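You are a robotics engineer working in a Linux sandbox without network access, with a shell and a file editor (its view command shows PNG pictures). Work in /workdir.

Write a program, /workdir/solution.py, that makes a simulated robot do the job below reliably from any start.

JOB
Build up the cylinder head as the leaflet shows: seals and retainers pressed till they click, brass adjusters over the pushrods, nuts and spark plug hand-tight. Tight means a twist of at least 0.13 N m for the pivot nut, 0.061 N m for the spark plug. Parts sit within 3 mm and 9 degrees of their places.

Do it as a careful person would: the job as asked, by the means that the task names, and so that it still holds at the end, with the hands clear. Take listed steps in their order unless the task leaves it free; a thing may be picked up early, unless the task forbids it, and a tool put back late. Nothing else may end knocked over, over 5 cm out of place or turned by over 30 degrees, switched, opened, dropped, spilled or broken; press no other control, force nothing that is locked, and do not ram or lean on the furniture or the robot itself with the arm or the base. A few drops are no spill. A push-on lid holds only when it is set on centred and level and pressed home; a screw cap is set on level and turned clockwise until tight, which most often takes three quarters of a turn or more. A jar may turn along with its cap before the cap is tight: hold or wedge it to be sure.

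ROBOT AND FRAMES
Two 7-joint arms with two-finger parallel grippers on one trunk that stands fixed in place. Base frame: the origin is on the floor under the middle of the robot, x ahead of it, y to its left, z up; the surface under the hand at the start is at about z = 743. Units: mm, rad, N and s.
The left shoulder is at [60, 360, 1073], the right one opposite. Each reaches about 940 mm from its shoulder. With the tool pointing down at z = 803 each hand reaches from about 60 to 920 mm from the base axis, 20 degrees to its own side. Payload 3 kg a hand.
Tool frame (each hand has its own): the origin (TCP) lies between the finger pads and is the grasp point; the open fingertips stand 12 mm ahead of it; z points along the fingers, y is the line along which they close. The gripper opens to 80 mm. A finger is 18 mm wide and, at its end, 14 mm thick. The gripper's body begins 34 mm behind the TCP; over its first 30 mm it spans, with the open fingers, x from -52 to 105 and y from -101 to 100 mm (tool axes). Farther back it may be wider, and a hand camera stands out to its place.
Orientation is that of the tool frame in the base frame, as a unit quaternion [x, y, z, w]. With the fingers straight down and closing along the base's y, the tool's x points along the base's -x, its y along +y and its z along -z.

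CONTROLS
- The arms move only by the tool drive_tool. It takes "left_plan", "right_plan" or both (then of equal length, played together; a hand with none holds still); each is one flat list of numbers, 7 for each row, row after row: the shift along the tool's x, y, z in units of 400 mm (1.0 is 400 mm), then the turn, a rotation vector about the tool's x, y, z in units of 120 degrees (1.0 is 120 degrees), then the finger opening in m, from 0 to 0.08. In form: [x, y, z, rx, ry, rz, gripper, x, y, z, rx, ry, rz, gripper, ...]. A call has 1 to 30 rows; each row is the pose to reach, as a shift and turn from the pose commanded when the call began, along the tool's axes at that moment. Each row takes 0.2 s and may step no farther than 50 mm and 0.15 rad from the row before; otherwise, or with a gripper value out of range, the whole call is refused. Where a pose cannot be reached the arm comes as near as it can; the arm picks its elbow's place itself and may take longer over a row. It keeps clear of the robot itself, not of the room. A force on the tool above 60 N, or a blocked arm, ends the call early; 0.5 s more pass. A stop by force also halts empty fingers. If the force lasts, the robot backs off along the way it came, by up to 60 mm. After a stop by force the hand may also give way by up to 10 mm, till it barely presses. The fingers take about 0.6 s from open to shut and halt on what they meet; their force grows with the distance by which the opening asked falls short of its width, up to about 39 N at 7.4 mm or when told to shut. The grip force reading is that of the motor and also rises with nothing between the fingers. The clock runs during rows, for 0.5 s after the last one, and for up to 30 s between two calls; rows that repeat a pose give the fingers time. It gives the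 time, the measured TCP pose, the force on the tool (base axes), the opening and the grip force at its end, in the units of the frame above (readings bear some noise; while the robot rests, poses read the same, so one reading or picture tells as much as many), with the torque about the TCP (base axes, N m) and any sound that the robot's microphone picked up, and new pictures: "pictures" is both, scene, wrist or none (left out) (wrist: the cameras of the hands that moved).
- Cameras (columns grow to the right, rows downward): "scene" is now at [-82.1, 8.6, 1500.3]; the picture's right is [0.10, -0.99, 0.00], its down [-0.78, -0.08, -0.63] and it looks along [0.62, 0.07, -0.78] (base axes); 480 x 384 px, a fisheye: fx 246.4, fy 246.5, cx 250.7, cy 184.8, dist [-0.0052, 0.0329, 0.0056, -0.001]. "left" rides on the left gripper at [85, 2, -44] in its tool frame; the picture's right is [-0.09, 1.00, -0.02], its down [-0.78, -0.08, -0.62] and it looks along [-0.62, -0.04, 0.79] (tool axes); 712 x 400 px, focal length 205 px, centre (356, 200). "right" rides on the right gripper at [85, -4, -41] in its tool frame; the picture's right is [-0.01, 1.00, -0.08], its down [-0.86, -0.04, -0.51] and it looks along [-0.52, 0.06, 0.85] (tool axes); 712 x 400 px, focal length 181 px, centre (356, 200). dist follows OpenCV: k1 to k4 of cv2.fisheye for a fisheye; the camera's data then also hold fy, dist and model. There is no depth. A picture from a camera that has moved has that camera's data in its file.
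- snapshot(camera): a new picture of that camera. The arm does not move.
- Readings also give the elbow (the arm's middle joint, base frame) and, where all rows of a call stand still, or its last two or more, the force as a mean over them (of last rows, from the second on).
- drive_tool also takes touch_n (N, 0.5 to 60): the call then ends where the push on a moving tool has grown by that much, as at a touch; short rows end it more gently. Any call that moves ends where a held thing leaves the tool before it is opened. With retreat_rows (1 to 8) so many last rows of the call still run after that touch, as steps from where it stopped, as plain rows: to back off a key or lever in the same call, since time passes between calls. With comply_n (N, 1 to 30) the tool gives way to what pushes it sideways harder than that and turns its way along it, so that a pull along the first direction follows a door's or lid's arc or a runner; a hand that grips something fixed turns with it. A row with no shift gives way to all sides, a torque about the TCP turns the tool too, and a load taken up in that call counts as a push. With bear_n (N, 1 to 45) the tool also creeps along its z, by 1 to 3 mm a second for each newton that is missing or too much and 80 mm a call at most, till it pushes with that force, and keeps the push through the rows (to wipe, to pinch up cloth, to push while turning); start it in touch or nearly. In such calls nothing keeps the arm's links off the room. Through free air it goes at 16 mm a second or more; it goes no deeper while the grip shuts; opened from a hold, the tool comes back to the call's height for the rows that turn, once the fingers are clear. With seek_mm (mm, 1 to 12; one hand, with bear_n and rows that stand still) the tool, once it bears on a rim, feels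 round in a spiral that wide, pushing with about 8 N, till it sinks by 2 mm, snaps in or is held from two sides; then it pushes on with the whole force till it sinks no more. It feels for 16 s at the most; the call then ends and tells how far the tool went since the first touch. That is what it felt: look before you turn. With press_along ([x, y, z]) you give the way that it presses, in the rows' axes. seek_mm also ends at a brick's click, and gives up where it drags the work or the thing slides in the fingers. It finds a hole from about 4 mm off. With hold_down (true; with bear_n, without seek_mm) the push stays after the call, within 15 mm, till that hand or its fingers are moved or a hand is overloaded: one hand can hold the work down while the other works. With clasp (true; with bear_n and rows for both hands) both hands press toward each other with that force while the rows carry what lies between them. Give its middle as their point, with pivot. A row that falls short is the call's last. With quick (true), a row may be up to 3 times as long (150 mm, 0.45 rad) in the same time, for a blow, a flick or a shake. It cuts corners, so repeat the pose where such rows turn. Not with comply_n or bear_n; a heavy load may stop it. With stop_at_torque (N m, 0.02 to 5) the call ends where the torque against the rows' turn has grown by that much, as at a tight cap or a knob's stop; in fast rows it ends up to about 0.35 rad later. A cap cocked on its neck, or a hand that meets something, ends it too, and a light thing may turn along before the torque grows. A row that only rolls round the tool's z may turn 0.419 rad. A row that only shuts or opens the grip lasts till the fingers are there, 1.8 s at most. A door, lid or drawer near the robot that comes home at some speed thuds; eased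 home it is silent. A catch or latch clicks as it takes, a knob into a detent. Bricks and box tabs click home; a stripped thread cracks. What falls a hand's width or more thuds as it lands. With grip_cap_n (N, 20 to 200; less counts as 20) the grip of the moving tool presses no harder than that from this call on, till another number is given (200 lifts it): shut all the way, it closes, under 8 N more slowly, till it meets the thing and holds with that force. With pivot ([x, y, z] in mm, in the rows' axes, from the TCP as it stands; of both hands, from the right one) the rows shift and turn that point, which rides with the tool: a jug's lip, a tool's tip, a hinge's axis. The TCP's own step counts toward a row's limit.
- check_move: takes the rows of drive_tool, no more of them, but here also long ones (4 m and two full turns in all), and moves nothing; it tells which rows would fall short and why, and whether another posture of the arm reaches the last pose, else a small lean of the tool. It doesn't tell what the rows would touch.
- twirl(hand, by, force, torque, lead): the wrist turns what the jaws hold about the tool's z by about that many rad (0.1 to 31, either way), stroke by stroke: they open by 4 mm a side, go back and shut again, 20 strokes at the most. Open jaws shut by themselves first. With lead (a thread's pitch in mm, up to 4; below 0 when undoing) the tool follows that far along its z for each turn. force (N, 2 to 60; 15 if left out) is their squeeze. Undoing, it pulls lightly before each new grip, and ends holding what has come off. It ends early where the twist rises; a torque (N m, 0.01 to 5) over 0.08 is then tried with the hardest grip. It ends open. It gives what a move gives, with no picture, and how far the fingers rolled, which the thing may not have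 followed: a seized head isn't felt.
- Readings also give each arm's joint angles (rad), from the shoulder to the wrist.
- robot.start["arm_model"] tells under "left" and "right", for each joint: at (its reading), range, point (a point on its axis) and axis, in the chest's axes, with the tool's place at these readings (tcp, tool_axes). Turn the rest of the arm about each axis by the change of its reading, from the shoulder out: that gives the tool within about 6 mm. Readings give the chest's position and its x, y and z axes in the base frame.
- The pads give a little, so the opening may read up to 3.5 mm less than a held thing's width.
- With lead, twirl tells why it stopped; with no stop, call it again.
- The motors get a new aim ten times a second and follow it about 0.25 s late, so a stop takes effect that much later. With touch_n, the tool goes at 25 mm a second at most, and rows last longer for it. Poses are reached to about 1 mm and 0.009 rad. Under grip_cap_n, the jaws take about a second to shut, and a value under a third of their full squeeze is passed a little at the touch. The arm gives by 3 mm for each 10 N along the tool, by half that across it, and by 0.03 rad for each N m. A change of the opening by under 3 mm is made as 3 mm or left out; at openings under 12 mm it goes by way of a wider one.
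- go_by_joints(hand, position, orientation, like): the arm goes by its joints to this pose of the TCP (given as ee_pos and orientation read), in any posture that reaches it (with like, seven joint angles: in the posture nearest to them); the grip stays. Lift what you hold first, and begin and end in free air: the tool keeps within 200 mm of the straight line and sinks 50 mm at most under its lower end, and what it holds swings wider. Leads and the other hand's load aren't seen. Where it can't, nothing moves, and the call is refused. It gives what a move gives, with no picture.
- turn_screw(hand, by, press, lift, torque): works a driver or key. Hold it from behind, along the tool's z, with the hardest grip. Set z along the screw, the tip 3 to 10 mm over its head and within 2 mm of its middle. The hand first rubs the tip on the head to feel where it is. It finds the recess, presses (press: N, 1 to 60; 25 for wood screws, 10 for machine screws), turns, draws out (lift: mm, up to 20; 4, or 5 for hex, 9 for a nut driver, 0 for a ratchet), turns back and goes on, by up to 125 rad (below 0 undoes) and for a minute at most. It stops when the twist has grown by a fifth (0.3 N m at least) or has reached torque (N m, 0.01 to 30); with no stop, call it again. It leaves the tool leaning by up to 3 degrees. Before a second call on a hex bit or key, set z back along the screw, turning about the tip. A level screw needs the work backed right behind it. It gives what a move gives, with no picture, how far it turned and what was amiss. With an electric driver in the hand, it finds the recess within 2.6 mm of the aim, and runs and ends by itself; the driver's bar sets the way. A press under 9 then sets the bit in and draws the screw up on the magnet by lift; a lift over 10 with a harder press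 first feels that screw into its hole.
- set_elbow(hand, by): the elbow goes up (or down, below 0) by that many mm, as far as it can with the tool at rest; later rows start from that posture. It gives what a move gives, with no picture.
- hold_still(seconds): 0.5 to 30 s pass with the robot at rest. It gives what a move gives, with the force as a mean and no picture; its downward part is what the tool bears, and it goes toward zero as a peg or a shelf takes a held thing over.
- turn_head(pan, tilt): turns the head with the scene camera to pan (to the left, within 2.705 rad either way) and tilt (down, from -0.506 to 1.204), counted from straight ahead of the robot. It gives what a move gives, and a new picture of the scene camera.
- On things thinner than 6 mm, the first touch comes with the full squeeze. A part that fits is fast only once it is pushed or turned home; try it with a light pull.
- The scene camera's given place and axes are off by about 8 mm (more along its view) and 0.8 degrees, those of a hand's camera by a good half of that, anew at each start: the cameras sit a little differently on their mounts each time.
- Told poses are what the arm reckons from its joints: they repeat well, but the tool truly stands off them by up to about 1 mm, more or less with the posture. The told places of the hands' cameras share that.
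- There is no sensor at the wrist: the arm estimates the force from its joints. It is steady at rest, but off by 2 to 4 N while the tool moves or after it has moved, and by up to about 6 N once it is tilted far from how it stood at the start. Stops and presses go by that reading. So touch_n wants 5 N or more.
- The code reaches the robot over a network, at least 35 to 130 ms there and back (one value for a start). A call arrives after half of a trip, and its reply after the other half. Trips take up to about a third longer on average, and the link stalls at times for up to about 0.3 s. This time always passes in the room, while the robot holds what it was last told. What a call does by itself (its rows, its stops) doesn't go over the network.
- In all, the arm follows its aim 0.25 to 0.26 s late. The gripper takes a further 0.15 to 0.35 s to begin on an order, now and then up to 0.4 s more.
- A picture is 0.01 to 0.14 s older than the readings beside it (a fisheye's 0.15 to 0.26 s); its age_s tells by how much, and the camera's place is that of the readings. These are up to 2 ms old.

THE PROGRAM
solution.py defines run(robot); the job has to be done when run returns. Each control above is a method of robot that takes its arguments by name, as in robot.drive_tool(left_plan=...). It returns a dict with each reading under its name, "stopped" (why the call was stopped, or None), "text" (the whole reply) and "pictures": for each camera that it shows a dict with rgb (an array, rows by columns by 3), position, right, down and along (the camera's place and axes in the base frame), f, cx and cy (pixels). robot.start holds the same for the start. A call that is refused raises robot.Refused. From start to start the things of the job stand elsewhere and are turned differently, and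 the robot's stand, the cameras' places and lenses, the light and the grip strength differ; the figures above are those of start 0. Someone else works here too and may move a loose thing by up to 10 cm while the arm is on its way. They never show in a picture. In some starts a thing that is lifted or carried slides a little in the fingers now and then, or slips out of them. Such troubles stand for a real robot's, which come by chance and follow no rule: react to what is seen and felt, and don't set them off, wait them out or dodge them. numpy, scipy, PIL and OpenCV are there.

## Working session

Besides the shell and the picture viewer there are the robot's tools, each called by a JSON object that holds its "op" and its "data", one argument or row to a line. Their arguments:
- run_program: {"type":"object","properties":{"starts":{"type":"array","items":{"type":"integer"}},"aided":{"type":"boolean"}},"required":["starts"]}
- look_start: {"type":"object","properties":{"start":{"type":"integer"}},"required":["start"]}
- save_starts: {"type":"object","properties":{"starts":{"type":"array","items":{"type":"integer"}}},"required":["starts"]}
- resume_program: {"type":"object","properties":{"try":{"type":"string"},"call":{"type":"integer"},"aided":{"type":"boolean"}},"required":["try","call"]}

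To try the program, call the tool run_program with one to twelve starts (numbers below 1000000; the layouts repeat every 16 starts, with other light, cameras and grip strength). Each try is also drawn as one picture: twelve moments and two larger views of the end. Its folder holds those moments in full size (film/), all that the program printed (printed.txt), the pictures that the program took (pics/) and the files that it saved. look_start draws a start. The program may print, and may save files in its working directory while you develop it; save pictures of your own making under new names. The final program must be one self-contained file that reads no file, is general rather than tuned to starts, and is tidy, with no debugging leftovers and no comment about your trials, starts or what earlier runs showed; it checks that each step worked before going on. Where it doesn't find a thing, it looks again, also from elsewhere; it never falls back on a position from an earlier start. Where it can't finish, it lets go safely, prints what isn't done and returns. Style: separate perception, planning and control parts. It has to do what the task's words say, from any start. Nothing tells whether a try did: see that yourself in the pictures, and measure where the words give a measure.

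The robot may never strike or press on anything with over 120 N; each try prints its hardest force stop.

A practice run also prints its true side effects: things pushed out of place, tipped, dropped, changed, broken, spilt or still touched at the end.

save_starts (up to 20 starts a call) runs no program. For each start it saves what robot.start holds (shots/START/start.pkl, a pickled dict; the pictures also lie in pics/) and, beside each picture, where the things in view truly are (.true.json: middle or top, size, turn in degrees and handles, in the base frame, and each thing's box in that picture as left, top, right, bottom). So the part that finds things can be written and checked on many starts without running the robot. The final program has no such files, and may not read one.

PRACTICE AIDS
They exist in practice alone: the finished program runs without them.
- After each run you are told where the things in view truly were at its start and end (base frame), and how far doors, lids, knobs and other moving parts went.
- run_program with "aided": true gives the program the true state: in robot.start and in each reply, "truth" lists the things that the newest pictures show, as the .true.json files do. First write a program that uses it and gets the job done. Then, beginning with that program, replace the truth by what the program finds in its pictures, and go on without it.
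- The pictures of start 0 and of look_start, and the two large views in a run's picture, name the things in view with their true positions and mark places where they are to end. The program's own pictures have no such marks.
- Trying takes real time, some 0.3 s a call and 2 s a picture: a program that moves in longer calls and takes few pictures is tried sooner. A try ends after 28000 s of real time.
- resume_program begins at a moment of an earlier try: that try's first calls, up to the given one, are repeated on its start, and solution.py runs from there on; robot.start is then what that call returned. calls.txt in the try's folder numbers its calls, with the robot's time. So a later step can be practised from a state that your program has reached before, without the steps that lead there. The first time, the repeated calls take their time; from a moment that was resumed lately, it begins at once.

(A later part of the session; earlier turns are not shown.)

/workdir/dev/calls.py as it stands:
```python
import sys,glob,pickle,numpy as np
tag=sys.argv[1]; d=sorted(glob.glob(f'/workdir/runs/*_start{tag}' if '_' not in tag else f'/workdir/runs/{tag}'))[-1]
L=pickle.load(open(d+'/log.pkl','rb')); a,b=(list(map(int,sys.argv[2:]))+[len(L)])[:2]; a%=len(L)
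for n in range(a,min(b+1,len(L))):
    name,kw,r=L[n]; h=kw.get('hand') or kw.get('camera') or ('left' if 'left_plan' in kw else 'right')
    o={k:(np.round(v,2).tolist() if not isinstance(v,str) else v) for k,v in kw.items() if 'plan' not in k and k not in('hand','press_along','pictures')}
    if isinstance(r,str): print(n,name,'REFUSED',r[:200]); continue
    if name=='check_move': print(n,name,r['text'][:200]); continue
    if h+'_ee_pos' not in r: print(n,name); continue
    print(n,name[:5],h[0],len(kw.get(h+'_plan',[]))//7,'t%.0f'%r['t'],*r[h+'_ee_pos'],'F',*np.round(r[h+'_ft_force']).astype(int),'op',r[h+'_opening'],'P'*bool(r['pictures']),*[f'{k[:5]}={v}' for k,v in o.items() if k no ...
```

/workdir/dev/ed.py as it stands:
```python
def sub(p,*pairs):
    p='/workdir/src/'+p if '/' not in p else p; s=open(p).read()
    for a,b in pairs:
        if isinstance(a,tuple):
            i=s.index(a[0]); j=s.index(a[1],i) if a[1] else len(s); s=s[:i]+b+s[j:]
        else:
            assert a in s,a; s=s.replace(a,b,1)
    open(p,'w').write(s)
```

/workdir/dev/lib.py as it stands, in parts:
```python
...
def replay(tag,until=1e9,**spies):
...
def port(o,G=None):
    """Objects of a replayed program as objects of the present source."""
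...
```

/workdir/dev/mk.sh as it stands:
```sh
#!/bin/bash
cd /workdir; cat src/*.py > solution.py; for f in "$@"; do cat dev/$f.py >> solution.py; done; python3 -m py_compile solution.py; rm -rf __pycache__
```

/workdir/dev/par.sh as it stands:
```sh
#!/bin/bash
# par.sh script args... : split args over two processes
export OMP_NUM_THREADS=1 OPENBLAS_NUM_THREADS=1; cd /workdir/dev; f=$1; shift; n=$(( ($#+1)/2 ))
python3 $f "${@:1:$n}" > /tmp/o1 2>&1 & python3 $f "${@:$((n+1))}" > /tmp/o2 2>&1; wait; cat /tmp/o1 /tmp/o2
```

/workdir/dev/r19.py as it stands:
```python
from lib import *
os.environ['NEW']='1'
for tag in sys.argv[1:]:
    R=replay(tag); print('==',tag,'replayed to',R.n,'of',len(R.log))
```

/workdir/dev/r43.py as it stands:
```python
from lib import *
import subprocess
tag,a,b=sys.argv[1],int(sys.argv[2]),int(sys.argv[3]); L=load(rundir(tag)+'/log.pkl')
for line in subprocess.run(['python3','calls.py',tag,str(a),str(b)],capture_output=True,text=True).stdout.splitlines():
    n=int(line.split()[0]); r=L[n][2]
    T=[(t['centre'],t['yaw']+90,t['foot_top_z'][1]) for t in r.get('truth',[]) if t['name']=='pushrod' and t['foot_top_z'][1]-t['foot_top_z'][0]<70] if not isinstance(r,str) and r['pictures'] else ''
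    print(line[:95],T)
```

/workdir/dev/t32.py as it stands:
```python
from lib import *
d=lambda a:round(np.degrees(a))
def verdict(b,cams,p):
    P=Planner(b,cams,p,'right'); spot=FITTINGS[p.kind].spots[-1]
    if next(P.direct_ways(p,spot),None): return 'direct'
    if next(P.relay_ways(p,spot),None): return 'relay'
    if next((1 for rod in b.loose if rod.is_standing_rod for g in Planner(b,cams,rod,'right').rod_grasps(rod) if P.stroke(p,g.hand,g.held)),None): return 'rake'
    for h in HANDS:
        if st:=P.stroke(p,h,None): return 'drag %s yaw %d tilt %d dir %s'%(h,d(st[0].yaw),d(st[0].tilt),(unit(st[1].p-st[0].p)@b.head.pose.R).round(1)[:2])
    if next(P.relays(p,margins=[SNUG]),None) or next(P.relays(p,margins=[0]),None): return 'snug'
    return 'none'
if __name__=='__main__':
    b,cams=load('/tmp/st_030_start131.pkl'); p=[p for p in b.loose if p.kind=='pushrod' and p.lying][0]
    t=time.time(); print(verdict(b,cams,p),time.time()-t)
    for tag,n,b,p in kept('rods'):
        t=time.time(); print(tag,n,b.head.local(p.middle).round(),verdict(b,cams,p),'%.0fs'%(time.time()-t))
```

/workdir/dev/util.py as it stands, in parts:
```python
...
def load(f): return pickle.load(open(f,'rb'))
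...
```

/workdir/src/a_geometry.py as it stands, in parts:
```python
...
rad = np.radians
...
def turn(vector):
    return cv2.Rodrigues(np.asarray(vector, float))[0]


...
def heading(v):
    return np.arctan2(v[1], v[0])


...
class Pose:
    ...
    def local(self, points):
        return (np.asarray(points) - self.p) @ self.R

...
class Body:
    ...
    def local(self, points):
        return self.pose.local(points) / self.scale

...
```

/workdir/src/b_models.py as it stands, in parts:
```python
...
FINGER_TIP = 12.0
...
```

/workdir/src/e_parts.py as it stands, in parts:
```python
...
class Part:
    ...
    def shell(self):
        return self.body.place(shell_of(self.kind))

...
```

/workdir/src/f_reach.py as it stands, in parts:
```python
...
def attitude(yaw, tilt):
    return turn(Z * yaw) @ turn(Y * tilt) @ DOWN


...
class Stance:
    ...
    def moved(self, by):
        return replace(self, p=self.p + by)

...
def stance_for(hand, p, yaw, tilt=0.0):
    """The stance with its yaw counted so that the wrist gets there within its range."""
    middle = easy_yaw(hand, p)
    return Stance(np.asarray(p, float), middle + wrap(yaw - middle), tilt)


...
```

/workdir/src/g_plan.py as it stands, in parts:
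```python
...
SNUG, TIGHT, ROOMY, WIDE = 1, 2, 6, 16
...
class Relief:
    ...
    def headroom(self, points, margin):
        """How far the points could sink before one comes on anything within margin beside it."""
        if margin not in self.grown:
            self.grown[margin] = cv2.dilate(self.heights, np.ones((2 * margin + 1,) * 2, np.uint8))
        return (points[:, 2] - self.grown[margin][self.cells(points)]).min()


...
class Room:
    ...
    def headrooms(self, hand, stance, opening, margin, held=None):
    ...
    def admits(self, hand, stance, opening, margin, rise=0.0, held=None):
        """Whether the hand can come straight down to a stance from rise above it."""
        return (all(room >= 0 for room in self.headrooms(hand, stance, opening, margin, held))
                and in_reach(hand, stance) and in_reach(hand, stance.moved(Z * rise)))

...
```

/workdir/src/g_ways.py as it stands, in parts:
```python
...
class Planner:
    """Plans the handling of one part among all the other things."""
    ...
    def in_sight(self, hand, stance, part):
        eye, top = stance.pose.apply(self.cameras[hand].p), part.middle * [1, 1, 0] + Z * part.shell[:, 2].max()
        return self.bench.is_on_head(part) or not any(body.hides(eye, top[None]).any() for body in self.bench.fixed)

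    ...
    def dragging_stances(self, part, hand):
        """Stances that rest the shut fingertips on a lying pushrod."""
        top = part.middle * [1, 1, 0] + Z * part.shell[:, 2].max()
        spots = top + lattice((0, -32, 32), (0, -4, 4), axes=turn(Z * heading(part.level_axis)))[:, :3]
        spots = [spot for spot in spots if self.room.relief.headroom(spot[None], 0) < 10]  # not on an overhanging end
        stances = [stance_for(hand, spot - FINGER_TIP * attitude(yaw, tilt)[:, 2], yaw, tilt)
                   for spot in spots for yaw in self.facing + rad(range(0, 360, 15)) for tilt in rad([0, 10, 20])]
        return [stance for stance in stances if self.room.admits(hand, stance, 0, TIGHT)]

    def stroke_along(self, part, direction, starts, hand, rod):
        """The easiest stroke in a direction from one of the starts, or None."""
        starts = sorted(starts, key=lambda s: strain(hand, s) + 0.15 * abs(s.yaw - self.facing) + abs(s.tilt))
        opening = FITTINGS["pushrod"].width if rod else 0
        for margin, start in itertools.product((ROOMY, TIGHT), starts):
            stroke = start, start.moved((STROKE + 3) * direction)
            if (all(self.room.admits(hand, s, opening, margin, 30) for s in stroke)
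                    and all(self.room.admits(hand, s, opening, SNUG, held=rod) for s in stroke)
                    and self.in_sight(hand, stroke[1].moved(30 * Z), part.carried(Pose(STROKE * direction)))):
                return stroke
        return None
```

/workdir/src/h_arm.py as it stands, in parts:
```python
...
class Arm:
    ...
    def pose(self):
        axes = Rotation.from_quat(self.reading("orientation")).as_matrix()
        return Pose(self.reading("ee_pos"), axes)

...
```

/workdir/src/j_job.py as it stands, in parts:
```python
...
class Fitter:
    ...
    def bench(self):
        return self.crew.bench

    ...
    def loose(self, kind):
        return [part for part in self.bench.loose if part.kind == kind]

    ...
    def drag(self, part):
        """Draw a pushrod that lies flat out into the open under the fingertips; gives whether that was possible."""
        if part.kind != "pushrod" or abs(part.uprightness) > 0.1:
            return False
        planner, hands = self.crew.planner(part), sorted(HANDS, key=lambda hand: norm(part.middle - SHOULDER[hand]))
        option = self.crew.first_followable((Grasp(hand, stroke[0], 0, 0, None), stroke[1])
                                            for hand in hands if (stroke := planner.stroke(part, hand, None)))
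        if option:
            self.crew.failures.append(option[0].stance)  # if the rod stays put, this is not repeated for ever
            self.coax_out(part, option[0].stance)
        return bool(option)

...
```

```bash
cd /workdir/dev && export OMP_NUM_THREADS=1 OPENBLAS_NUM_THREADS=1 && python3 r43.py 032_start127 24 116 | grep -v "set_e\|snapshot" | cut -c1-135 | sed 's/drive //' | head -75
```

```text
24 r 6 t166 634.1 -60.6 914.6 F -1 1 1 op 4.8 P    [([651.0, -176.0, 764.0], -77.0, 768.0)]
25 r 3 t167 634.2 -60.7 912.3 F -1 1 1 op 4.8     
26 r 22 t173 634.4 -60.8 856.4 F -1 2 2 op 4.8  TOUCH   
27 r 2 t174 634.4 -60.8 856.4 F -1 2 2 op 13.7     
28 r 4 t175 633.6 -60.9 903.5 F 0 0 0 op 13.7     
29 r 3 t177 634.1 -60.7 903.1 F 0 0 0 op 49.7 P    [([651.0, -176.0, 764.0], -77.0, 768.0)]
32 check_move every row is in reach 
33 r 13 t184 647.7 -179.8 809.6 F 0 1 1 op 0.0 P    [([651.0, -176.0, 764.0], -77.0, 768.0)]
34 r 8 t186 658.7 -206.7 810.2 F 1 1 2 op 0.0     
35 r 8 t189 658.3 -207.2 779.8 F 0 2 2 op 0.0     
36 r 5 t190 658.8 -207.2 779.3 F -1 2 2 op 0.0  TOUCH   
37 r 8 t193 668.8 -223.1 778.2 F 0 3 6 op 0.0  bear_=9    
38 r 4 t194 666.0 -224.0 806.9 F 0 0 0 op 0.0 P    [([661.0, -198.0, 764.0], 70.0, 768.0)]
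39 r 8 t196 630.9 -188.8 914.1 F 0 2 1 op 79.9 P    [([661.0, -198.0, 764.0], 70.0, 768.0)]
40 r 14 t200 655.1 -218.5 914.6 F 0 2 1 op 79.9 P    [([661.0, -198.0, 764.0], 70.0, 768.0)]
41 r 22 t205 647.5 -163.7 914.0 F 0 1 2 op 79.9 P    [([661.0, -198.0, 764.0], 70.0, 768.0)]
42 check_move every row is in reach 
43 r 22 t214 650.3 -227.0 828.8 F 0 0 2 op 28.3 P    [([661.0, -198.0, 764.0], 70.0, 768.0)]
46 r 15 t220 648.7 -231.5 778.2 F 1 1 2 op 28.3 P    [([661.0, -198.0, 764.0], 70.0, 768.0)]
47 r 4 t221 648.7 -231.4 774.9 F 2 0 2 op 28.3     
48 r 2 t222 648.7 -231.4 774.9 F 2 1 2 op 4.1 P    [([670.0, -202.0, 765.0], 52.0, 773.0)]
49 r 23 t227 475.4 103.7 851.6 F 0 1 3 op 0.0  the held thing left the tool thud  
50 r 20 t232 330.1 -539.5 1109.9 F -1 0 1 op 0.0     
51 l 14 t235 445.2 104.7 914.6 F -1 0 2 op 79.9 P    [([445.0, 134.0, 747.0], 133.0, 751.0)]
54 l 14 t240 471.8 133.4 914.6 F 0 0 -1 op 79.9 P    [([445.0, 134.0, 747.0], 133.0, 751.0)]
57 l 22 t246 459.9 78.3 914.9 F 1 0 1 op 79.9 P    [([445.0, 134.0, 747.0], 133.0, 751.0)]
60 l 11 t251 488.7 223.8 983.2 F 0 -1 0 op 79.9 P    [([445.0, 134.0, 747.0], 133.0, 751.0)]
61 l 9 t253 730.3 245.3 1053.2 F 0 -1 0 op 79.9 P    [([445.0, 134.0, 747.0], 133.0, 751.0)]
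62 l 15 t257 713.3 35.2 1052.9 F 0 0 0 op 79.9 P    [([445.0, 134.0, 747.0], 133.0, 751.0)]
65 l 9 t261 571.0 11.5 983.1 F 2 1 0 op 79.9 P    [([445.0, 134.0, 747.0], 133.0, 751.0)]
66 l 9 t263 489.8 -36.0 982.8 F 0 1 0 op 79.9 P    [([445.0, 134.0, 747.0], 133.0, 751.0)]
67 l 8 t265 575.9 -149.2 982.5 F 0 1 -1 op 79.9 P    [([445.0, 134.0, 747.0], 133.0, 751.0)]
68 l 19 t270 330.9 540.9 1108.3 F 2 0 0 op 79.9     
70 r 9 t274 468.5 -375.8 983.7 F 0 2 1 op 79.7 P    [([445.0, 134.0, 747.0], 133.0, 751.0)]
73 r 9 t277 706.5 -414.4 1051.7 F 0 1 0 op 79.7 P    [([445.0, 134.0, 747.0], 133.0, 751.0)]
76 r 15 t282 703.4 -204.2 1053.8 F 0 2 1 op 79.7 P    [([445.0, 134.0, 747.0], 133.0, 751.0)]
79 r 9 t286 565.2 -169.8 983.5 F 0 2 2 op 79.7 P    [([445.0, 134.0, 747.0], 133.0, 751.0)]
82 r 9 t289 487.6 -115.9 982.8 F 0 2 1 op 79.7 P    [([445.0, 134.0, 747.0], 133.0, 751.0)]
85 r 8 t292 581.2 -10.0 982.8 F 0 1 2 op 79.7 P    [([445.0, 134.0, 747.0], 133.0, 751.0)]
88 check_move every row is in reach 
89 r 28 t309 464.1 116.1 808.0 F -1 0 1 op 23.3 P    [([445.0, 134.0, 747.0], 133.0, 751.0)]
92 r 15 t314 464.9 113.0 756.9 F -2 0 1 op 23.3 P    [([445.0, 134.0, 747.0], 133.0, 751.0)]
93 r 4 t315 465.1 113.3 756.7 F -2 1 1 op 23.3  TOUCH   
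94 r 2 t317 465.1 113.3 756.7 F -1 0 1 op 4.3 P    [([446.0, 135.0, 747.0], 132.0, 751.0)]
95 r 27 t323 434.3 67.8 801.6 F -1 1 0 op 4.3     
96 r 4 t324 433.0 65.8 777.8 F 0 1 1 op 4.3     
97 r 11 t327 432.7 66.5 756.8 F 0 2 2 op 4.3  TOUCH   
98 r 12 t330 432.7 66.5 756.8 F 0 2 2 op 8.6     
99 r 2 t332 432.7 66.5 756.8 F 0 2 2 op 14.6     
100 r 4 t333 432.9 66.3 801.4 F 0 1 0 op 14.6     
101 check_move every row is in reach 
102 r 24 t340 432.4 65.5 809.7 F 1 2 0 op 23.8     
103 r 4 t342 433.2 65.5 810.1 F -1 1 1 op 23.8 P    [([452.0, 45.0, 747.0], -47.0, 751.0)]
104 r 14 t345 432.6 67.9 759.6 F 0 2 1 op 23.8 P    [([452.0, 45.0, 747.0], -47.0, 751.0)]
105 r 4 t347 432.6 68.1 759.6 F 0 2 1 op 23.8  TOUCH   
106 r 2 t348 432.7 68.1 759.6 F 0 2 1 op 4.3 P    [([453.0, 46.0, 747.0], -48.0, 751.0)]
107 r 25 t354 635.1 -114.4 920.0 F 0 1 3 op 4.3     
108 r 6 t356 634.7 -114.2 906.6 F 0 0 2 op 4.3 P    []
109 r 3 t357 635.1 -115.5 904.3 F 0 -1 3 op 4.3     
110 r 22 t360 634.0 -115.1 877.2 F 0 0 2 op 0.0  the held thing left the tool   
111 r 2 t361 634.2 -115.1 877.3 F 0 0 2 op 13.0     
112 r 3 t362 633.7 -115.5 907.2 F 2 0 2 op 13.0     
113 r 12 t365 632.4 -103.4 903.5 F 0 1 1 op 49.9 P    []
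116 r 17 t370 329.7 -539.7 1109.7 F -1 1 2 op 49.9     
```

{"op": "resume_program", "data": {
  "try": "029_start127",
  "call": 23,
  "aided": true
}}

```text
start 127: the program ran to its end; ended at 389 s after 110 calls; force stops 0; side effects: none; picture: runs/033_start127/film.png
truly, at the start (base frame, mm): valve spring middle [449.0, -63.0, 757.0], turned -173.0 degrees; pushrod middle [641.0, -305.0, 791.0], turned 88.0 degrees; rocker arm middle [453.0, -138.0, 753.0], turned 79.0 degrees; valve spring middle [522.0, 91.0, 757.0], turned -81.0 degrees; pushrod middle [639.0, -352.0, 791.0], turned 88.0 degrees; rocker arm middle [668.0, 57.0, 753.0], turned -156.0 degrees; stem seal middle [410.0, 195.0, 750.0], turned -35.0 degrees; spring retainer middle [471.0, 291.0, 749.0], turned 172.0 degrees; pivot nut middle [395.0, 85.0, 751.0], turned 161.0 degrees; stem seal middle [496.0, -406.0, 750.0], turned 116.0 degrees; spring retainer middle [435.0, -189.0, 749.0], turned 86.0 degrees; pivot nut middle [556.0, 138.0, 751.0], turned -17.0 degrees; spark plug middle [450.0, -367.0, 754.0], turned -169.0 degrees
truly, at the end (base frame, mm): valve spring middle [449.0, -63.0, 757.0], turned -173.0 degrees; pushrod middle [633.0, -61.0, 818.0], turned 86.0 degrees; rocker arm middle [453.0, -138.0, 753.0], turned 79.0 degrees; valve spring middle [522.0, 91.0, 757.0], turned -81.0 degrees; pushrod middle [699.0, -155.0, 747.0], turned -7.0 degrees; rocker arm middle [668.0, 57.0, 753.0], turned -156.0 degrees; stem seal middle [410.0, 195.0, 750.0], turned -35.0 degrees; spring retainer middle [471.0, 291.0, 749.0], turned 172.0 degrees; pivot nut middle [395.0, 85.0, 751.0], turned 161.0 degrees; stem seal middle [496.0, -406.0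, 750.0], turned 116.0 degrees; spring retainer middle [435.0, -189.0, 749.0], turned 86.0 degrees; pivot nut middle [556.0, 138.0, 751.0], turned -17.0 degrees; spark plug middle [450.0, -367.0, 754.0], turned -169.0 degrees
pushrod: it lies where the hands cannot get at it
pushrod: it lies where the hands cannot get at it
pushrod: it lies where the hands cannot get at it
pushrod: it is nowhere to be seen
pushrod: it lies where the hands cannot get at it
Stopped: Impasse('the pushrod could not be fitted')
Not done: pushrod, rocker, rocker, nut, nut, plug
```

```bash
cd /workdir/dev && export OMP_NUM_THREADS=1 OPENBLAS_NUM_THREADS=1 && cat > t33.py <<'E'
from t32 import *
import io,contextlib
S=[]
def f(R,r,self,part): S.append((R.n,port(self.bench,R.G),port(self.crew.cameras),self.bench.loose.index(part)))
if not os.path.exists('/tmp/s33.pkl'):
    with contextlib.redirect_stdout(io.StringIO()): replay('033_start127',70,Fitter__drag=f)
    pickle.dump(S,open('/tmp/s33.pkl','wb'))
for n,b,cams,i in load('/tmp/s33.pkl'):
    p=b.loose[i]; P=Planner(b,cams,p,'right')
    print(n,b.head.local(p.middle),p.middle,p.uprightness,d(heading(p.level_axis)),'leaflet',b.head.local(b.leaflet.pose.p),d(heading(b.head.pose.R.T@b.leaflet.pose.R[:,0])),'rack',b.head.local(b.rack.pose.p))
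    st=P.dragging_stances(p,'right'); print(len(st),[(d(s.yaw),d(s.tilt),b.head.local(s.p).round().tolist(),P.in_sight('right',s.moved(30*Z),p)) for s in st][:8])
E
python3 t33.py
```

```text
33 [ 99.051 -78.354 -73.067] [ 699.8   -158.736  753.851] 0.1503094187038948 -99 leaflet [109.126  28.003 -82.163] -4 rack [  42.465 -289.652  -83.498]
0 []
53 [101.598 -78.601 -79.6  ] [ 702.213 -159.059  747.635] -1.0021772447307188e-12 81 leaflet [109.126  28.003 -82.163] -4 rack [  42.465 -289.652  -83.498]
0 []
```

```bash
cd /workdir/dev && export OMP_NUM_THREADS=1 OPENBLAS_NUM_THREADS=1 && cat > x.py <<'E'
from ed import sub
sub('g_ways.py',
(('''        """Stances that rest the shut fingertips on''','''    def stroke_along'''),'''        """Stances that rest the shut fingertips on a lying pushrod, as well centred as there is room for."""
        along, top = heading(part.level_axis), part.middle * [1, 1, 0] + Z * part.shell[:, 2].max()
        for aside in (0, -3.5, 3.5, -7, 7):
            spots = [top + turn(Z * along) @ (x, aside, 0) for x in (0, -32, 32)]
            stances = [stance_for(hand, spot - FINGER_TIP * attitude(yaw, tilt)[:, 2], yaw, tilt)
                       for spot in spots if self.room.relief.headroom(spot[None], 0) < 10  # not an overhanging end
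                       for yaw in along + rad(range(0, 360, 15)) for tilt in rad([0, 10, 20])]
            if roomy := [stance for stance in stances if self.room.admits(hand, stance, 0, TIGHT)]:
                return roomy
        return []

'''))
sub('j_job.py',('abs(part.uprightness) > 0.1','abs(part.uprightness) > 0.2'))
E
python3 x.py; ./mk.sh rods rec; awk 'length>120' ../src/*.py; echo "    print(verdict(b,cams,p))" >> t33.py; python3 t33.py
```

```text
33 [ 99.051 -78.354 -73.067] [ 699.8   -158.736  753.851] 0.1503094187038948 -99 leaflet [109.126  28.003 -82.163] -4 rack [  42.465 -289.652  -83.498]
0 []
none
53 [101.598 -78.601 -79.6  ] [ 702.213 -159.059  747.635] -1.0021772447307188e-12 81 leaflet [109.126  28.003 -82.163] -4 rack [  42.465 -289.652  -83.498]
0 []
none
```

```bash
cd /workdir/dev && export OMP_NUM_THREADS=1 OPENBLAS_NUM_THREADS=1 && cat > t34.py <<'E'
from t32 import *
for n,b,cams,i in load('/tmp/s33.pkl')[1:]:
    p=b.loose[i]; P=Planner(b,cams,p,'right'); part=p; hand='right'
    along, top = heading(part.level_axis), part.middle * [1, 1, 0] + Z * part.shell[:, 2].max()
    for aside in (3.5,7,10):
      for x in (-32,):
        for tilt in rad([0,10,20]):
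            spot=top + turn(Z * along) @ (x, aside, 0); yaw=along-np.pi/2
            s=stance_for(hand, spot - FINGER_TIP * attitude(yaw, tilt)[:, 2], yaw, tilt)
            print(aside,x,d(tilt),b.head.local(spot).round(),b.leaflet.local(spot).round(),np.round(list(P.room.headrooms(hand,s,0,TIGHT)),1))
E
python3 t34.py
```

```text
3.5 -32 0 [  94. -112.  -77.] [ -6.   5. 128.] [ -2.5  -8.4 -25.6  71.1]
3.5 -32 10 [  94. -112.  -77.] [ -6.   5. 128.] [ -4.4 -39.6 -51.1  81.9]
3.5 -32 20 [  94. -112.  -77.] [ -6.   5. 128.] [ -7.  -69.  -74.6  29.9]
7 -32 0 [  90. -111.  -77.] [ -9.   5. 127.] [  3.2  -3.2 -20.4  71.1]
7 -32 10 [  90. -111.  -77.] [ -9.   5. 127.] [  1.2 -34.3 -45.9  81.9]
7 -32 20 [  90. -111.  -77.] [ -9.   5. 127.] [ -0.4 -62.1 -69.4  36.8]
10 -32 0 [  87. -111.  -77.] [-12.   5. 127.] [ -8.8   1.9 -15.2  71.1]
10 -32 10 [  87. -111.  -77.] [-12.   5. 127.] [ -7.3 -29.1 -40.8  81.9]
10 -32 20 [  87. -111.  -77.] [-12.   5. 127.] [  4.8 -56.8 -64.3  42. ]
```

```bash
cd /workdir/dev && export OMP_NUM_THREADS=1 OPENBLAS_NUM_THREADS=1 && ./mk.sh rec && ./par.sh r19.py 030_start135 030_start137 | tail; ./mk.sh; tail -5 ../solution.py; wc -l ../solution.py; grep -n "truth\|pickle\|open(" ../solution.py; python3 -m pyflakes ../solution.py 2>&1 | head
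```

```text
The cylinder head is built up.
== 030_start135 replayed to 284 of 285
pushrod: the nut is not where it was
pushrod: the pushrod is not where it was
The cylinder head is built up.
== 030_start137 replayed to 359 of 360
    fitter.withdraw()
    if fitter.todo:
        print("Not done:", ", ".join(kind for kind, _ in fitter.todo))
    else:
        print("The cylinder head is built up.")
2518 ../solution.py
python3.13: No module named pyflakes
```

{"op": "run_program", "data": {
  "starts": [1000,1001,1002,1003,1004,1005,1006,1007,1008,1009]
}}

```text
start 1000: the program ran to its end; ended at 1122 s after 275 calls; force stops 0; side effects: none; picture: runs/034_start1000/film.png
truly, at the start (base frame, mm): valve spring middle [679.0, 241.0, 750.0], turned -150.0 degrees; pushrod middle [769.0, -224.0, 784.0], turned 91.0 degrees; rocker arm middle [570.0, 185.0, 746.0], turned -14.0 degrees; valve spring middle [542.0, 294.0, 750.0], turned -80.0 degrees; pushrod middle [770.0, -272.0, 784.0], turned 91.0 degrees; rocker arm middle [580.0, -298.0, 746.0], turned -150.0 degrees; stem seal middle [607.0, -211.0, 742.0], turned -115.0 degrees; spring retainer middle [515.0, 78.0, 741.0], turned -88.0 degrees; pivot nut middle [581.0, -63.0, 743.0], turned 30.0 degrees; stem seal middle [807.0, -316.0, 742.0], turned 13.0 degrees; spring retainer middle [877.0, 277.0, 741.0], turned 174.0 degrees; pivot nut middle [623.0, 216.0, 743.0], turned -104.0 degrees; spark plug middle [692.0, -264.0, 747.0], turned -163.0 degrees
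truly, at the end (base frame, mm): valve spring middle [699.0, 18.0, 829.0], turned -150.0 degrees; pushrod middle [749.0, 18.0, 811.0], turned 93.0 degrees; rocker arm middle [723.0, 18.0, 860.0], turned -89.0 degrees; valve spring middle [700.0, -24.0, 829.0], turned -80.0 degrees; pushrod middle [749.0, -23.0, 811.0], turned 93.0 degrees; rocker arm middle [724.0, -23.0, 860.0], turned -89.0 degrees; spring retainer middle [699.0, 18.0, 846.0], turned -88.0 degrees; pivot nut middle [724.0, 19.0, 869.0], turned -56.0 degrees; spring retainer middle [700.0, -24.0, 846.0], turned 174.0 degrees; pivot nut middle [725.0, -23.0, 869.0], turned -175.0 degrees; spark plug middle [726.0, -75.0, 837.0], turned 43.0 degrees
The cylinder head is built up.

start 1001: the program ran to its end; ended at 1213 s after 332 calls; force stops 0; side effects: none; picture: runs/034_start1001/film.png
truly, at the start (base frame, mm): valve spring middle [438.0, 129.0, 746.0], turned -169.0 degrees; pushrod middle [674.0, -56.0, 780.0], turned 92.0 degrees; rocker arm middle [424.0, 361.0, 742.0], turned 176.0 degrees; valve spring middle [395.0, 213.0, 746.0], turned 61.0 degrees; pushrod middle [703.0, -125.0, 780.0], turned 104.0 degrees; rocker arm middle [565.0, -117.0, 742.0], turned 43.0 degrees; stem seal middle [424.0, 67.0, 739.0], turned -8.0 degrees; spring retainer middle [745.0, -38.0, 738.0], turned -103.0 degrees; pivot nut middle [368.0, 152.0, 740.0], turned 64.0 degrees; stem seal middle [469.0, 479.0, 739.0], turned -58.0 degrees; spring retainer middle [449.0, 8.0, 738.0], turned 160.0 degrees; spark plug middle [490.0, -116.0, 744.0], turned -34.0 degrees
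truly, at the end (base frame, mm): valve spring middle [579.0, 100.0, 825.0], turned -172.0 degrees; pushrod middle [617.0, 154.0, 807.0], turned 93.0 degrees; rocker arm middle [603.0, 107.0, 856.0], turned -76.0 degrees; valve spring middle [568.0, 142.0, 825.0], turned 60.0 degrees; pushrod middle [627.0, 112.0, 807.0], turned 115.0 degrees; rocker arm middle [593.0, 148.0, 856.0], turned -76.0 degrees; spring retainer middle [579.0, 100.0, 842.0], turned -83.0 degrees; pivot nut middle [603.0, 107.0, 864.0], turned 70.0 degrees; spring retainer middle [568.0, 141.0, 842.0], turned 160.0 degrees; pivot nut middle [592.0, 147.0, 864.0], turned -108.0 degrees; spark plug middle [616.0, 57.0, 833.0], turned 20.0 degrees
rocker: the rocker slipped out of the fingers
The cylinder head is built up.

start 1002: the program ran to its end; ended at 1066 s after 280 calls; force stops 0; side effects: none; picture: runs/034_start1002/film.png
truly, at the start (base frame, mm): valve spring middle [379.0, -89.0, 753.0], turned 72.0 degrees; pushrod middle [598.0, -303.0, 789.0], turned 88.0 degrees; rocker arm middle [459.0, -263.0, 749.0], turned -141.0 degrees; valve spring middle [615.0, 33.0, 753.0], turned 166.0 degrees; pushrod middle [598.0, -377.0, 789.0], turned 86.0 degrees; rocker arm middle [360.0, -318.0, 749.0], turned 5.0 degrees; stem seal middle [457.0, 106.0, 745.0], turned 79.0 degrees; spring retainer middle [537.0, 130.0, 744.0], turned -72.0 degrees; pivot nut middle [556.0, -482.0, 746.0], turned 42.0 degrees; stem seal middle [459.0, 39.0, 745.0], turned -96.0 degrees; spring retainer middle [469.0, -481.0, 744.0], turned 131.0 degrees; pivot nut middle [520.0, 257.0, 746.0], turned 7.0 degrees; spark plug middle [652.0, -458.0, 750.0], turned -36.0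 degrees
truly, at the end (base frame, mm): valve spring middle [551.0, -124.0, 835.0], turned 102.0 degrees; pushrod middle [601.0, -128.0, 817.0], turned 83.0 degrees; rocker arm middle [579.0, -82.0, 868.0], turned -94.0 degrees; valve spring middle [553.0, -80.0, 835.0], turned -154.0 degrees; rocker arm middle [577.0, -127.0, 868.0], turned -94.0 degrees; spring retainer middle [554.0, -80.0, 853.0], turned -72.0 degrees; pivot nut middle [580.0, -82.0, 877.0], turned -176.0 degrees; spring retainer middle [550.0, -124.0, 853.0], turned 131.0 degrees; pivot nut middle [576.0, -126.0, 877.0], turned 177.0 degrees; spark plug middle [572.0, -180.0, 844.0], turned -170.0 degrees
The cylinder head is built up.

start 1003: the program ran to its end; ended at 1139 s after 309 calls; force stops 0; side effects: none; picture: runs/034_start1003/film.png
truly, at the start (base frame, mm): valve spring middle [538.0, 556.0, 749.0], turned 17.0 degrees; pushrod middle [723.0, 7.0, 786.0], turned 100.0 degrees; rocker arm middle [678.0, -43.0, 745.0], turned -157.0 degrees; valve spring middle [577.0, 323.0, 749.0], turned -177.0 degrees; pushrod middle [740.0, -68.0, 786.0], turned 100.0 degrees; rocker arm middle [511.0, 85.0, 745.0], turned 64.0 degrees; stem seal middle [456.0, 507.0, 741.0], turned 72.0 degrees; spring retainer middle [525.0, 408.0, 740.0], turned 169.0 degrees; pivot nut middle [675.0, 328.0, 742.0], turned -15.0 degrees; stem seal middle [496.0, -40.0, 741.0], turned -102.0 degrees; spring retainer middle [546.0, -62.0, 740.0], turned -117.0 degrees; pivot nut middle [498.0, 212.0, 742.0], turned 137.0 degrees; spark plug middle [837.0, -96.0, 746.0], turned 81.0 degrees
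truly, at the end (base frame, mm): valve spring middle [624.0, 211.0, 835.0], turned 17.0 degrees; pushrod middle [677.0, 220.0, 815.0], turned 100.0 degrees; rocker arm middle [651.0, 215.0, 869.0], turned -81.0 degrees; valve spring middle [632.0, 165.0, 835.0], turned -136.0 degrees; pushrod middle [685.0, 174.0, 815.0], turned 100.0 degrees; rocker arm middle [659.0, 171.0, 869.0], turned -80.0 degrees; spring retainer middle [632.0, 166.0, 854.0], turned 173.0 degrees; pivot nut middle [650.0, 215.0, 878.0], turned 28.0 degrees; spring retainer middle [624.0, 211.0, 854.0], turned -122.0 degrees; pivot nut middle [658.0, 170.0, 878.0], turned 93.0 degrees; spark plug middle [668.0, 115.0, 844.0], turned 167.0 degrees; top tool cabinet drawer middle [80.0, -777.0, 848.0], slid to 0.0 (shut 0.0, open 375.0)
truly, parts that move: top tool cabinet drawer slides from 0 (shut) to 375 (open) mm: 0 at the start, 0 to 0 on the way, 0 at the end
retainer: the retainer slipped out of the fingers
rocker: the rocker slipped out of the fingers
the nut has slid in the fingers
The cylinder head is built up.

start 1004: the program ran to its end; ended at 1025 s after 254 calls; force stops 0; side effects: none; picture: runs/034_start1004/film.png
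truly, at the start (base frame, mm): valve spring middle [567.0, 314.0, 747.0], turned 8.0 degrees; pushrod middle [778.0, -191.0, 784.0], turned 86.0 degrees; rocker arm middle [599.0, 3.0, 742.0], turned -74.0 degrees; valve spring middle [549.0, 115.0, 747.0], turned -170.0 degrees; pushrod middle [774.0, -243.0, 784.0], turned 86.0 degrees; rocker arm middle [626.0, -221.0, 742.0], turned -86.0 degrees; stem seal middle [719.0, 263.0, 738.0], turned 167.0 degrees; spring retainer middle [533.0, -258.0, 737.0], turned -56.0 degrees; pivot nut middle [600.0, 123.0, 739.0], turned 150.0 degrees; stem seal middle [594.0, 211.0, 738.0], turned -60.0 degrees; spring retainer middle [792.0, 403.0, 737.0], turned 117.0 degrees; pivot nut middle [764.0, -353.0, 739.0], turned -60.0 degrees; spark plug middle [518.0, -132.0, 743.0], turned -178.0 degrees
truly, at the end (base frame, mm): valve spring middle [728.0, 56.0, 833.0], turned 9.0 degrees; pushrod middle [780.0, 5.0, 814.0], turned 81.0 degrees; rocker arm middle [755.0, 54.0, 868.0], turned -94.0 degrees; valve spring middle [725.0, 10.0, 833.0], turned -170.0 degrees; pushrod middle [783.0, 51.0, 814.0], turned 96.0 degrees; rocker arm middle [751.0, 7.0, 868.0], turned -94.0 degrees; spring retainer middle [725.0, 9.0, 852.0], turned -56.0 degrees; pivot nut middle [756.0, 54.0, 877.0], turned -126.0 degrees; spring retainer middle [729.0, 56.0, 852.0], turned 117.0 degrees; pivot nut middle [753.0, 7.0, 877.0], turned -65.0 degrees; spark plug middle [748.0, -50.0, 843.0], turned 136.0 degrees
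plug: the plug is not where it was
The cylinder head is built up.

start 1005: the program ran to its end; ended at 1392 s after 352 calls; force stops 0; side effects: none; picture: runs/034_start1005/film.png
truly, at the start (base frame, mm): valve spring middle [406.0, 20.0, 752.0], turned -131.0 degrees; pushrod middle [680.0, -87.0, 790.0], turned 104.0 degrees; rocker arm middle [684.0, 42.0, 766.0], turned 86.0 degrees; valve spring middle [418.0, 170.0, 752.0], turned 29.0 degrees; pushrod middle [692.0, -138.0, 790.0], turned 104.0 degrees; rocker arm middle [367.0, 249.0, 747.0], turned -18.0 degrees; spring retainer middle [475.0, 409.0, 742.0], turned -72.0 degrees; pivot nut middle [592.0, -130.0, 745.0], turned 79.0 degrees; stem seal middle [557.0, 421.0, 744.0], turned -20.0 degrees; spring retainer middle [377.0, 361.0, 742.0], turned -19.0 degrees; pivot nut middle [489.0, 41.0, 745.0], turned -116.0 degrees; spark plug middle [447.0, 327.0, 749.0], turned -107.0 degrees
truly, at the end (base frame, mm): valve spring middle [557.0, 133.0, 839.0], turned -131.0 degrees; rocker arm middle [595.0, 95.0, 874.0], turned -76.0 degrees; valve spring middle [567.0, 88.0, 839.0], turned 29.0 degrees; pushrod middle [622.0, 100.0, 819.0], turned -136.0 degrees; rocker arm middle [582.0, 139.0, 874.0], turned -77.0 degrees; spring retainer middle [557.0, 132.0, 858.0], turned -72.0 degrees; pivot nut middle [584.0, 139.0, 883.0], turned -155.0 degrees; spring retainer middle [568.0, 87.0, 858.0], turned -19.0 degrees; pivot nut middle [595.0, 94.0, 883.0], turned -33.0 degrees; spark plug middle [608.0, 38.0, 848.0], turned -25.0 degrees
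seal: the seal is not where it was
seal: the seal lies another way
seal: the seal lies another way
pushrod: it did not go in
pushrod: it did not go in
pushrod: the grip missed
The cylinder head is built up.

start 1006: the program ran to its end; ended at 1145 s after 271 calls; force stops 0; side effects: none; picture: runs/034_start1006/film.png
truly, at the start (base frame, mm): valve spring middle [389.0, -141.0, 761.0], turned 105.0 degrees; pushrod middle [592.0, -333.0, 799.0], turned 78.0 degrees; rocker arm middle [522.0, 241.0, 757.0], turned 119.0 degrees; valve spring middle [470.0, 96.0, 761.0], turned -150.0 degrees; pushrod middle [576.0, -411.0, 799.0], turned 80.0 degrees; rocker arm middle [417.0, -265.0, 757.0], turned -90.0 degrees; stem seal middle [666.0, -323.0, 753.0], turned -69.0 degrees; spring retainer middle [573.0, 17.0, 752.0], turned 104.0 degrees; pivot nut middle [450.0, -459.0, 754.0], turned -50.0 degrees; stem seal middle [434.0, -108.0, 753.0], turned -27.0 degrees; spring retainer middle [582.0, 94.0, 752.0], turned 24.0 degrees; pivot nut middle [459.0, 209.0, 754.0], turned -73.0 degrees; spark plug middle [645.0, -454.0, 758.0], turned -146.0 degrees
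truly, at the end (base frame, mm): valve spring middle [552.0, -155.0, 848.0], turned 104.0 degrees; rocker arm middle [578.0, -159.0, 883.0], turned -100.0 degrees; valve spring middle [561.0, -108.0, 848.0], turned -150.0 degrees; pushrod middle [606.0, -164.0, 829.0], turned 81.0 degrees; rocker arm middle [586.0, -113.0, 883.0], turned -100.0 degrees; spring retainer middle [552.0, -155.0, 867.0], turned 154.0 degrees; pivot nut middle [587.0, -114.0, 892.0], turned 16.0 degrees; spring retainer middle [560.0, -109.0, 867.0], turned 24.0 degrees; pivot nut middle [579.0, -159.0, 892.0], turned -45.0 degrees; spark plug middle [569.0, -216.0, 857.0], turned -169.0 degrees
rocker: the rocker is not where it was
rocker: the rocker slipped out of the fingers
The cylinder head is built up.

start 1007: the program ran to its end; ended at 1173 s after 294 calls; force stops 1, the hardest at 127 N; side effects: none; picture: runs/034_start1007/film.png
truly, at the start (base frame, mm): valve spring middle [449.0, -63.0, 757.0], turned -173.0 degrees; pushrod middle [641.0, -304.0, 791.0], turned 88.0 degrees; rocker arm middle [453.0, -138.0, 753.0], turned 79.0 degrees; valve spring middle [522.0, 91.0, 757.0], turned -81.0 degrees; pushrod middle [639.0, -352.0, 791.0], turned 88.0 degrees; rocker arm middle [668.0, 57.0, 753.0], turned -156.0 degrees; stem seal middle [410.0, 195.0, 750.0], turned -35.0 degrees; spring retainer middle [471.0, 291.0, 749.0], turned 172.0 degrees; pivot nut middle [395.0, 85.0, 751.0], turned 161.0 degrees; stem seal middle [496.0, -406.0, 750.0], turned 116.0 degrees; spring retainer middle [435.0, -189.0, 749.0], turned 86.0 degrees; pivot nut middle [556.0, 139.0, 751.0], turned -17.0 degrees; spark plug middle [449.0, -367.0,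 754.0], turned -169.0 degrees
truly, at the end (base frame, mm): valve spring middle [582.0, -100.0, 835.0], turned -171.0 degrees; pushrod middle [633.0, -60.0, 818.0], turned 84.0 degrees; rocker arm middle [610.0, -60.0, 867.0], turned -92.0 degrees; valve spring middle [583.0, -59.0, 835.0], turned -80.0 degrees; pushrod middle [632.0, -103.0, 818.0], turned 117.0 degrees; rocker arm middle [606.0, -101.0, 867.0], turned -93.0 degrees; spring retainer middle [584.0, -59.0, 852.0], turned 171.0 degrees; pivot nut middle [607.0, -101.0, 875.0], turned -21.0 degrees; spring retainer middle [583.0, -101.0, 852.0], turned 85.0 degrees; pivot nut middle [609.0, -60.0, 875.0], turned 160.0 degrees; spark plug middle [605.0, -153.0, 844.0], turned 122.0 degrees
pushrod: it did not go in
pushrod: the pushrod is not where it was
pushrod: a move fell short (stopped in row 27 (right hand): the force on the tool passed its limit at 127 N (the readings are from after the stop); the commanded pose is now the measured one)
pushrod: the pushrod is not where it was
The cylinder head is built up.

start 1008: the program ran to its end; ended at 1167 s after 266 calls; force stops 0; side effects: none; picture: runs/034_start1008/film.png
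truly, at the start (base frame, mm): valve spring middle [592.0, 136.0, 757.0], turned -175.0 degrees; pushrod middle [610.0, -399.0, 792.0], turned 81.0 degrees; rocker arm middle [459.0, -197.0, 752.0], turned -168.0 degrees; valve spring middle [583.0, 79.0, 757.0], turned 162.0 degrees; pushrod middle [602.0, -448.0, 792.0], turned 81.0 degrees; rocker arm middle [489.0, -491.0, 752.0], turned 91.0 degrees; spring retainer middle [410.0, -453.0, 748.0], turned 67.0 degrees; pivot nut middle [487.0, -112.0, 750.0], turned -60.0 degrees; stem seal middle [438.0, -243.0, 749.0], turned 70.0 degrees; spring retainer middle [642.0, 17.0, 748.0], turned -92.0 degrees; pivot nut middle [684.0, -13.0, 750.0], turned -133.0 degrees; spark plug middle [393.0, -371.0, 754.0], turned 16.0 degrees
truly, at the end (base frame, mm): valve spring middle [578.0, -191.0, 838.0], turned -142.0 degrees; pushrod middle [629.0, -200.0, 820.0], turned 82.0 degrees; rocker arm middle [604.0, -196.0, 871.0], turned -99.0 degrees; valve spring middle [585.0, -149.0, 838.0], turned 132.0 degrees; pushrod middle [636.0, -157.0, 820.0], turned 82.0 degrees; rocker arm middle [611.0, -152.0, 871.0], turned -99.0 degrees; spring retainer middle [585.0, -148.0, 856.0], turned 67.0 degrees; pivot nut middle [610.0, -152.0, 879.0], turned -109.0 degrees; spring retainer middle [578.0, -191.0, 856.0], turned -92.0 degrees; pivot nut middle [603.0, -195.0, 879.0], turned -169.0 degrees; spark plug middle [594.0, -248.0, 847.0], turned -175.0 degrees
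spring: the spring is not where it was
The cylinder head is built up.

start 1009: the program ran to its end; ended at 1166 s after 298 calls; force stops 0; side effects: none; picture: runs/034_start1009/film.png
truly, at the start (base frame, mm): valve spring middle [364.0, 186.0, 749.0], turned -50.0 degrees; pushrod middle [546.0, -192.0, 786.0], turned 92.0 degrees; rocker arm middle [320.0, -147.0, 745.0], turned -171.0 degrees; valve spring middle [600.0, -12.0, 749.0], turned 30.0 degrees; pushrod middle [549.0, -244.0, 786.0], turned 92.0 degrees; rocker arm middle [283.0, 262.0, 745.0], turned -103.0 degrees; stem seal middle [471.0, -244.0, 741.0], turned 67.0 degrees; spring retainer middle [436.0, 257.0, 740.0], turned -80.0 degrees; pivot nut middle [469.0, -137.0, 742.0], turned -84.0 degrees; stem seal middle [500.0, 224.0, 741.0], turned 12.0 degrees; spring retainer middle [610.0, 69.0, 740.0], turned 47.0 degrees; pivot nut middle [707.0, 264.0, 742.0], turned 54.0 degrees; spark plug middle [623.0, -350.0, 746.0], turned -177.0 degrees; leaflet middle [740.0, -11.0, 859.0], turned -87.0 degrees
truly, at the end (base frame, mm): valve spring middle [469.0, 48.0, 834.0], turned -49.0 degrees; pushrod middle [525.0, 4.0, 815.0], turned 97.0 degrees; rocker arm middle [497.0, 3.0, 868.0], turned -88.0 degrees; valve spring middle [471.0, 3.0, 834.0], turned 170.0 degrees; rocker arm middle [495.0, 49.0, 868.0], turned -87.0 degrees; spring retainer middle [469.0, 47.0, 853.0], turned -80.0 degrees; pivot nut middle [498.0, 3.0, 877.0], turned -123.0 degrees; spring retainer middle [471.0, 2.0, 853.0], turned 59.0 degrees; pivot nut middle [496.0, 48.0, 877.0], turned 114.0 degrees; spark plug middle [500.0, -53.0, 843.0], turned -153.0 degrees
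seal: the seal is not where it was
The cylinder head is built up.
```

```bash
cd /workdir/runs && cp ../solution.py ../keep/solution_034.py && ls 034_start1007 && ls 034_start1007/pics | wc -l && head -c 900 034_start1007/calls.txt && echo ... && sed -n 112,175p 034_start1007/calls.txt | cut -c1-210
```

```text
calls.txt
film
film.png
pics
printed.txt
solution.py
226
1 4.8 s drive_tool
2 8.6 s drive_tool
3 11.2 s drive_tool
4 14.8 s drive_tool
5 17.2 s drive_tool
6 19.6 s drive_tool
7 21.8 s drive_tool
8 27.6 s drive_tool
9 29.3 s set_elbow
10 33.1 s drive_tool
11 35.5 s drive_tool
12 39.1 s drive_tool
13 41.5 s drive_tool
14 43.9 s drive_tool
15 46.1 s drive_tool
16 56.6 s check_move
17 60.5 s drive_tool
18 64.0 s drive_tool
19 65.4 s drive_tool
20 70.4 s drive_tool
21 72.2 s drive_tool
22 73.4 s drive_tool
23 75.5 s drive_tool
24 79.5 s drive_tool
25 80.7 s drive_tool
26 82.1 s drive_tool
27 83.7 s drive_tool
28 84.9 s drive_tool
29 85.3 s check_move
30 89.1 s drive_tool
31 92.6 s drive_tool
32 94.2 s drive_tool
33 99.2 s drive_tool
34 101.0 s drive_tool
35 102.4 s drive_tool
36 106.2 s drive_tool
37 107.5 s drive_tool
38 109.2 s drive_tool
39 110.4 s drive_tool
40 110.7 s check_move
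41 113.9 s drive_tool
42 117.5 s drive_tool
43 118.9 s drive_tool...
112 237.0 s drive_tool
113 238.2 s drive_tool
114 239.6 s drive_tool
115 240.8 s drive_tool
116 246.4 s drive_tool
117 246.5 s check_move
118 249.7 s drive_tool
119 253.1 s drive_tool
120 254.5 s drive_tool
121 258.1 s drive_tool
122 259.9 s drive_tool
123 261.1 s drive_tool
124 262.6 s drive_tool
125 279.8 s drive_tool
126 281.1 s drive_tool
127 287.3 s drive_tool
128 288.6 s drive_tool
129 292.8 s drive_tool
130 295.2 s drive_tool
131 312.4 s drive_tool
132 313.7 s drive_tool
133 328.7 s drive_tool
134 330.6 s drive_tool
135 333.8 s drive_tool
136 335.1 s drive_tool
137 336.5 s drive_tool
138 337.8 s check_move
139 339.4 s drive_tool
140 342.8 s drive_tool
141 344.4 s drive_tool
142 348.2 s drive_tool
143 350.0 s drive_tool
144 351.2 s drive_tool
145 356.5 s drive_tool
146 357.9 s drive_tool
147 359.2 s drive_tool
148 360.5 s drive_tool
149 363.1 s drive_tool
150 364.2 s check_move
151 367.4 s drive_tool
152 368.9 s drive_tool
153 372.3 s drive_tool
154 377.3 s drive_tool
155 382.2 s check_move
156 388.1 s drive_tool
157 392.6 s check_move
158 398.8 s drive_tool
159 401.2 s drive_tool
160 406.1 s drive_tool
161 409.6 s drive_tool
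162 414.6 s drive_tool
163 417.7 s check_move
164 421.5 s drive_tool
165 425.1 s drive_tool
166 426.7 s drive_tool
167 428.1 s drive_tool
168 433.9 s drive_tool
169 435.7 s drive_tool
170 436.9 s drive_tool
171 440.5 s drive_tool
172 446.3 s drive_tool
173 447.7 s drive_tool
174 449.1 s drive_tool
175 450.7 s drive_tool
```

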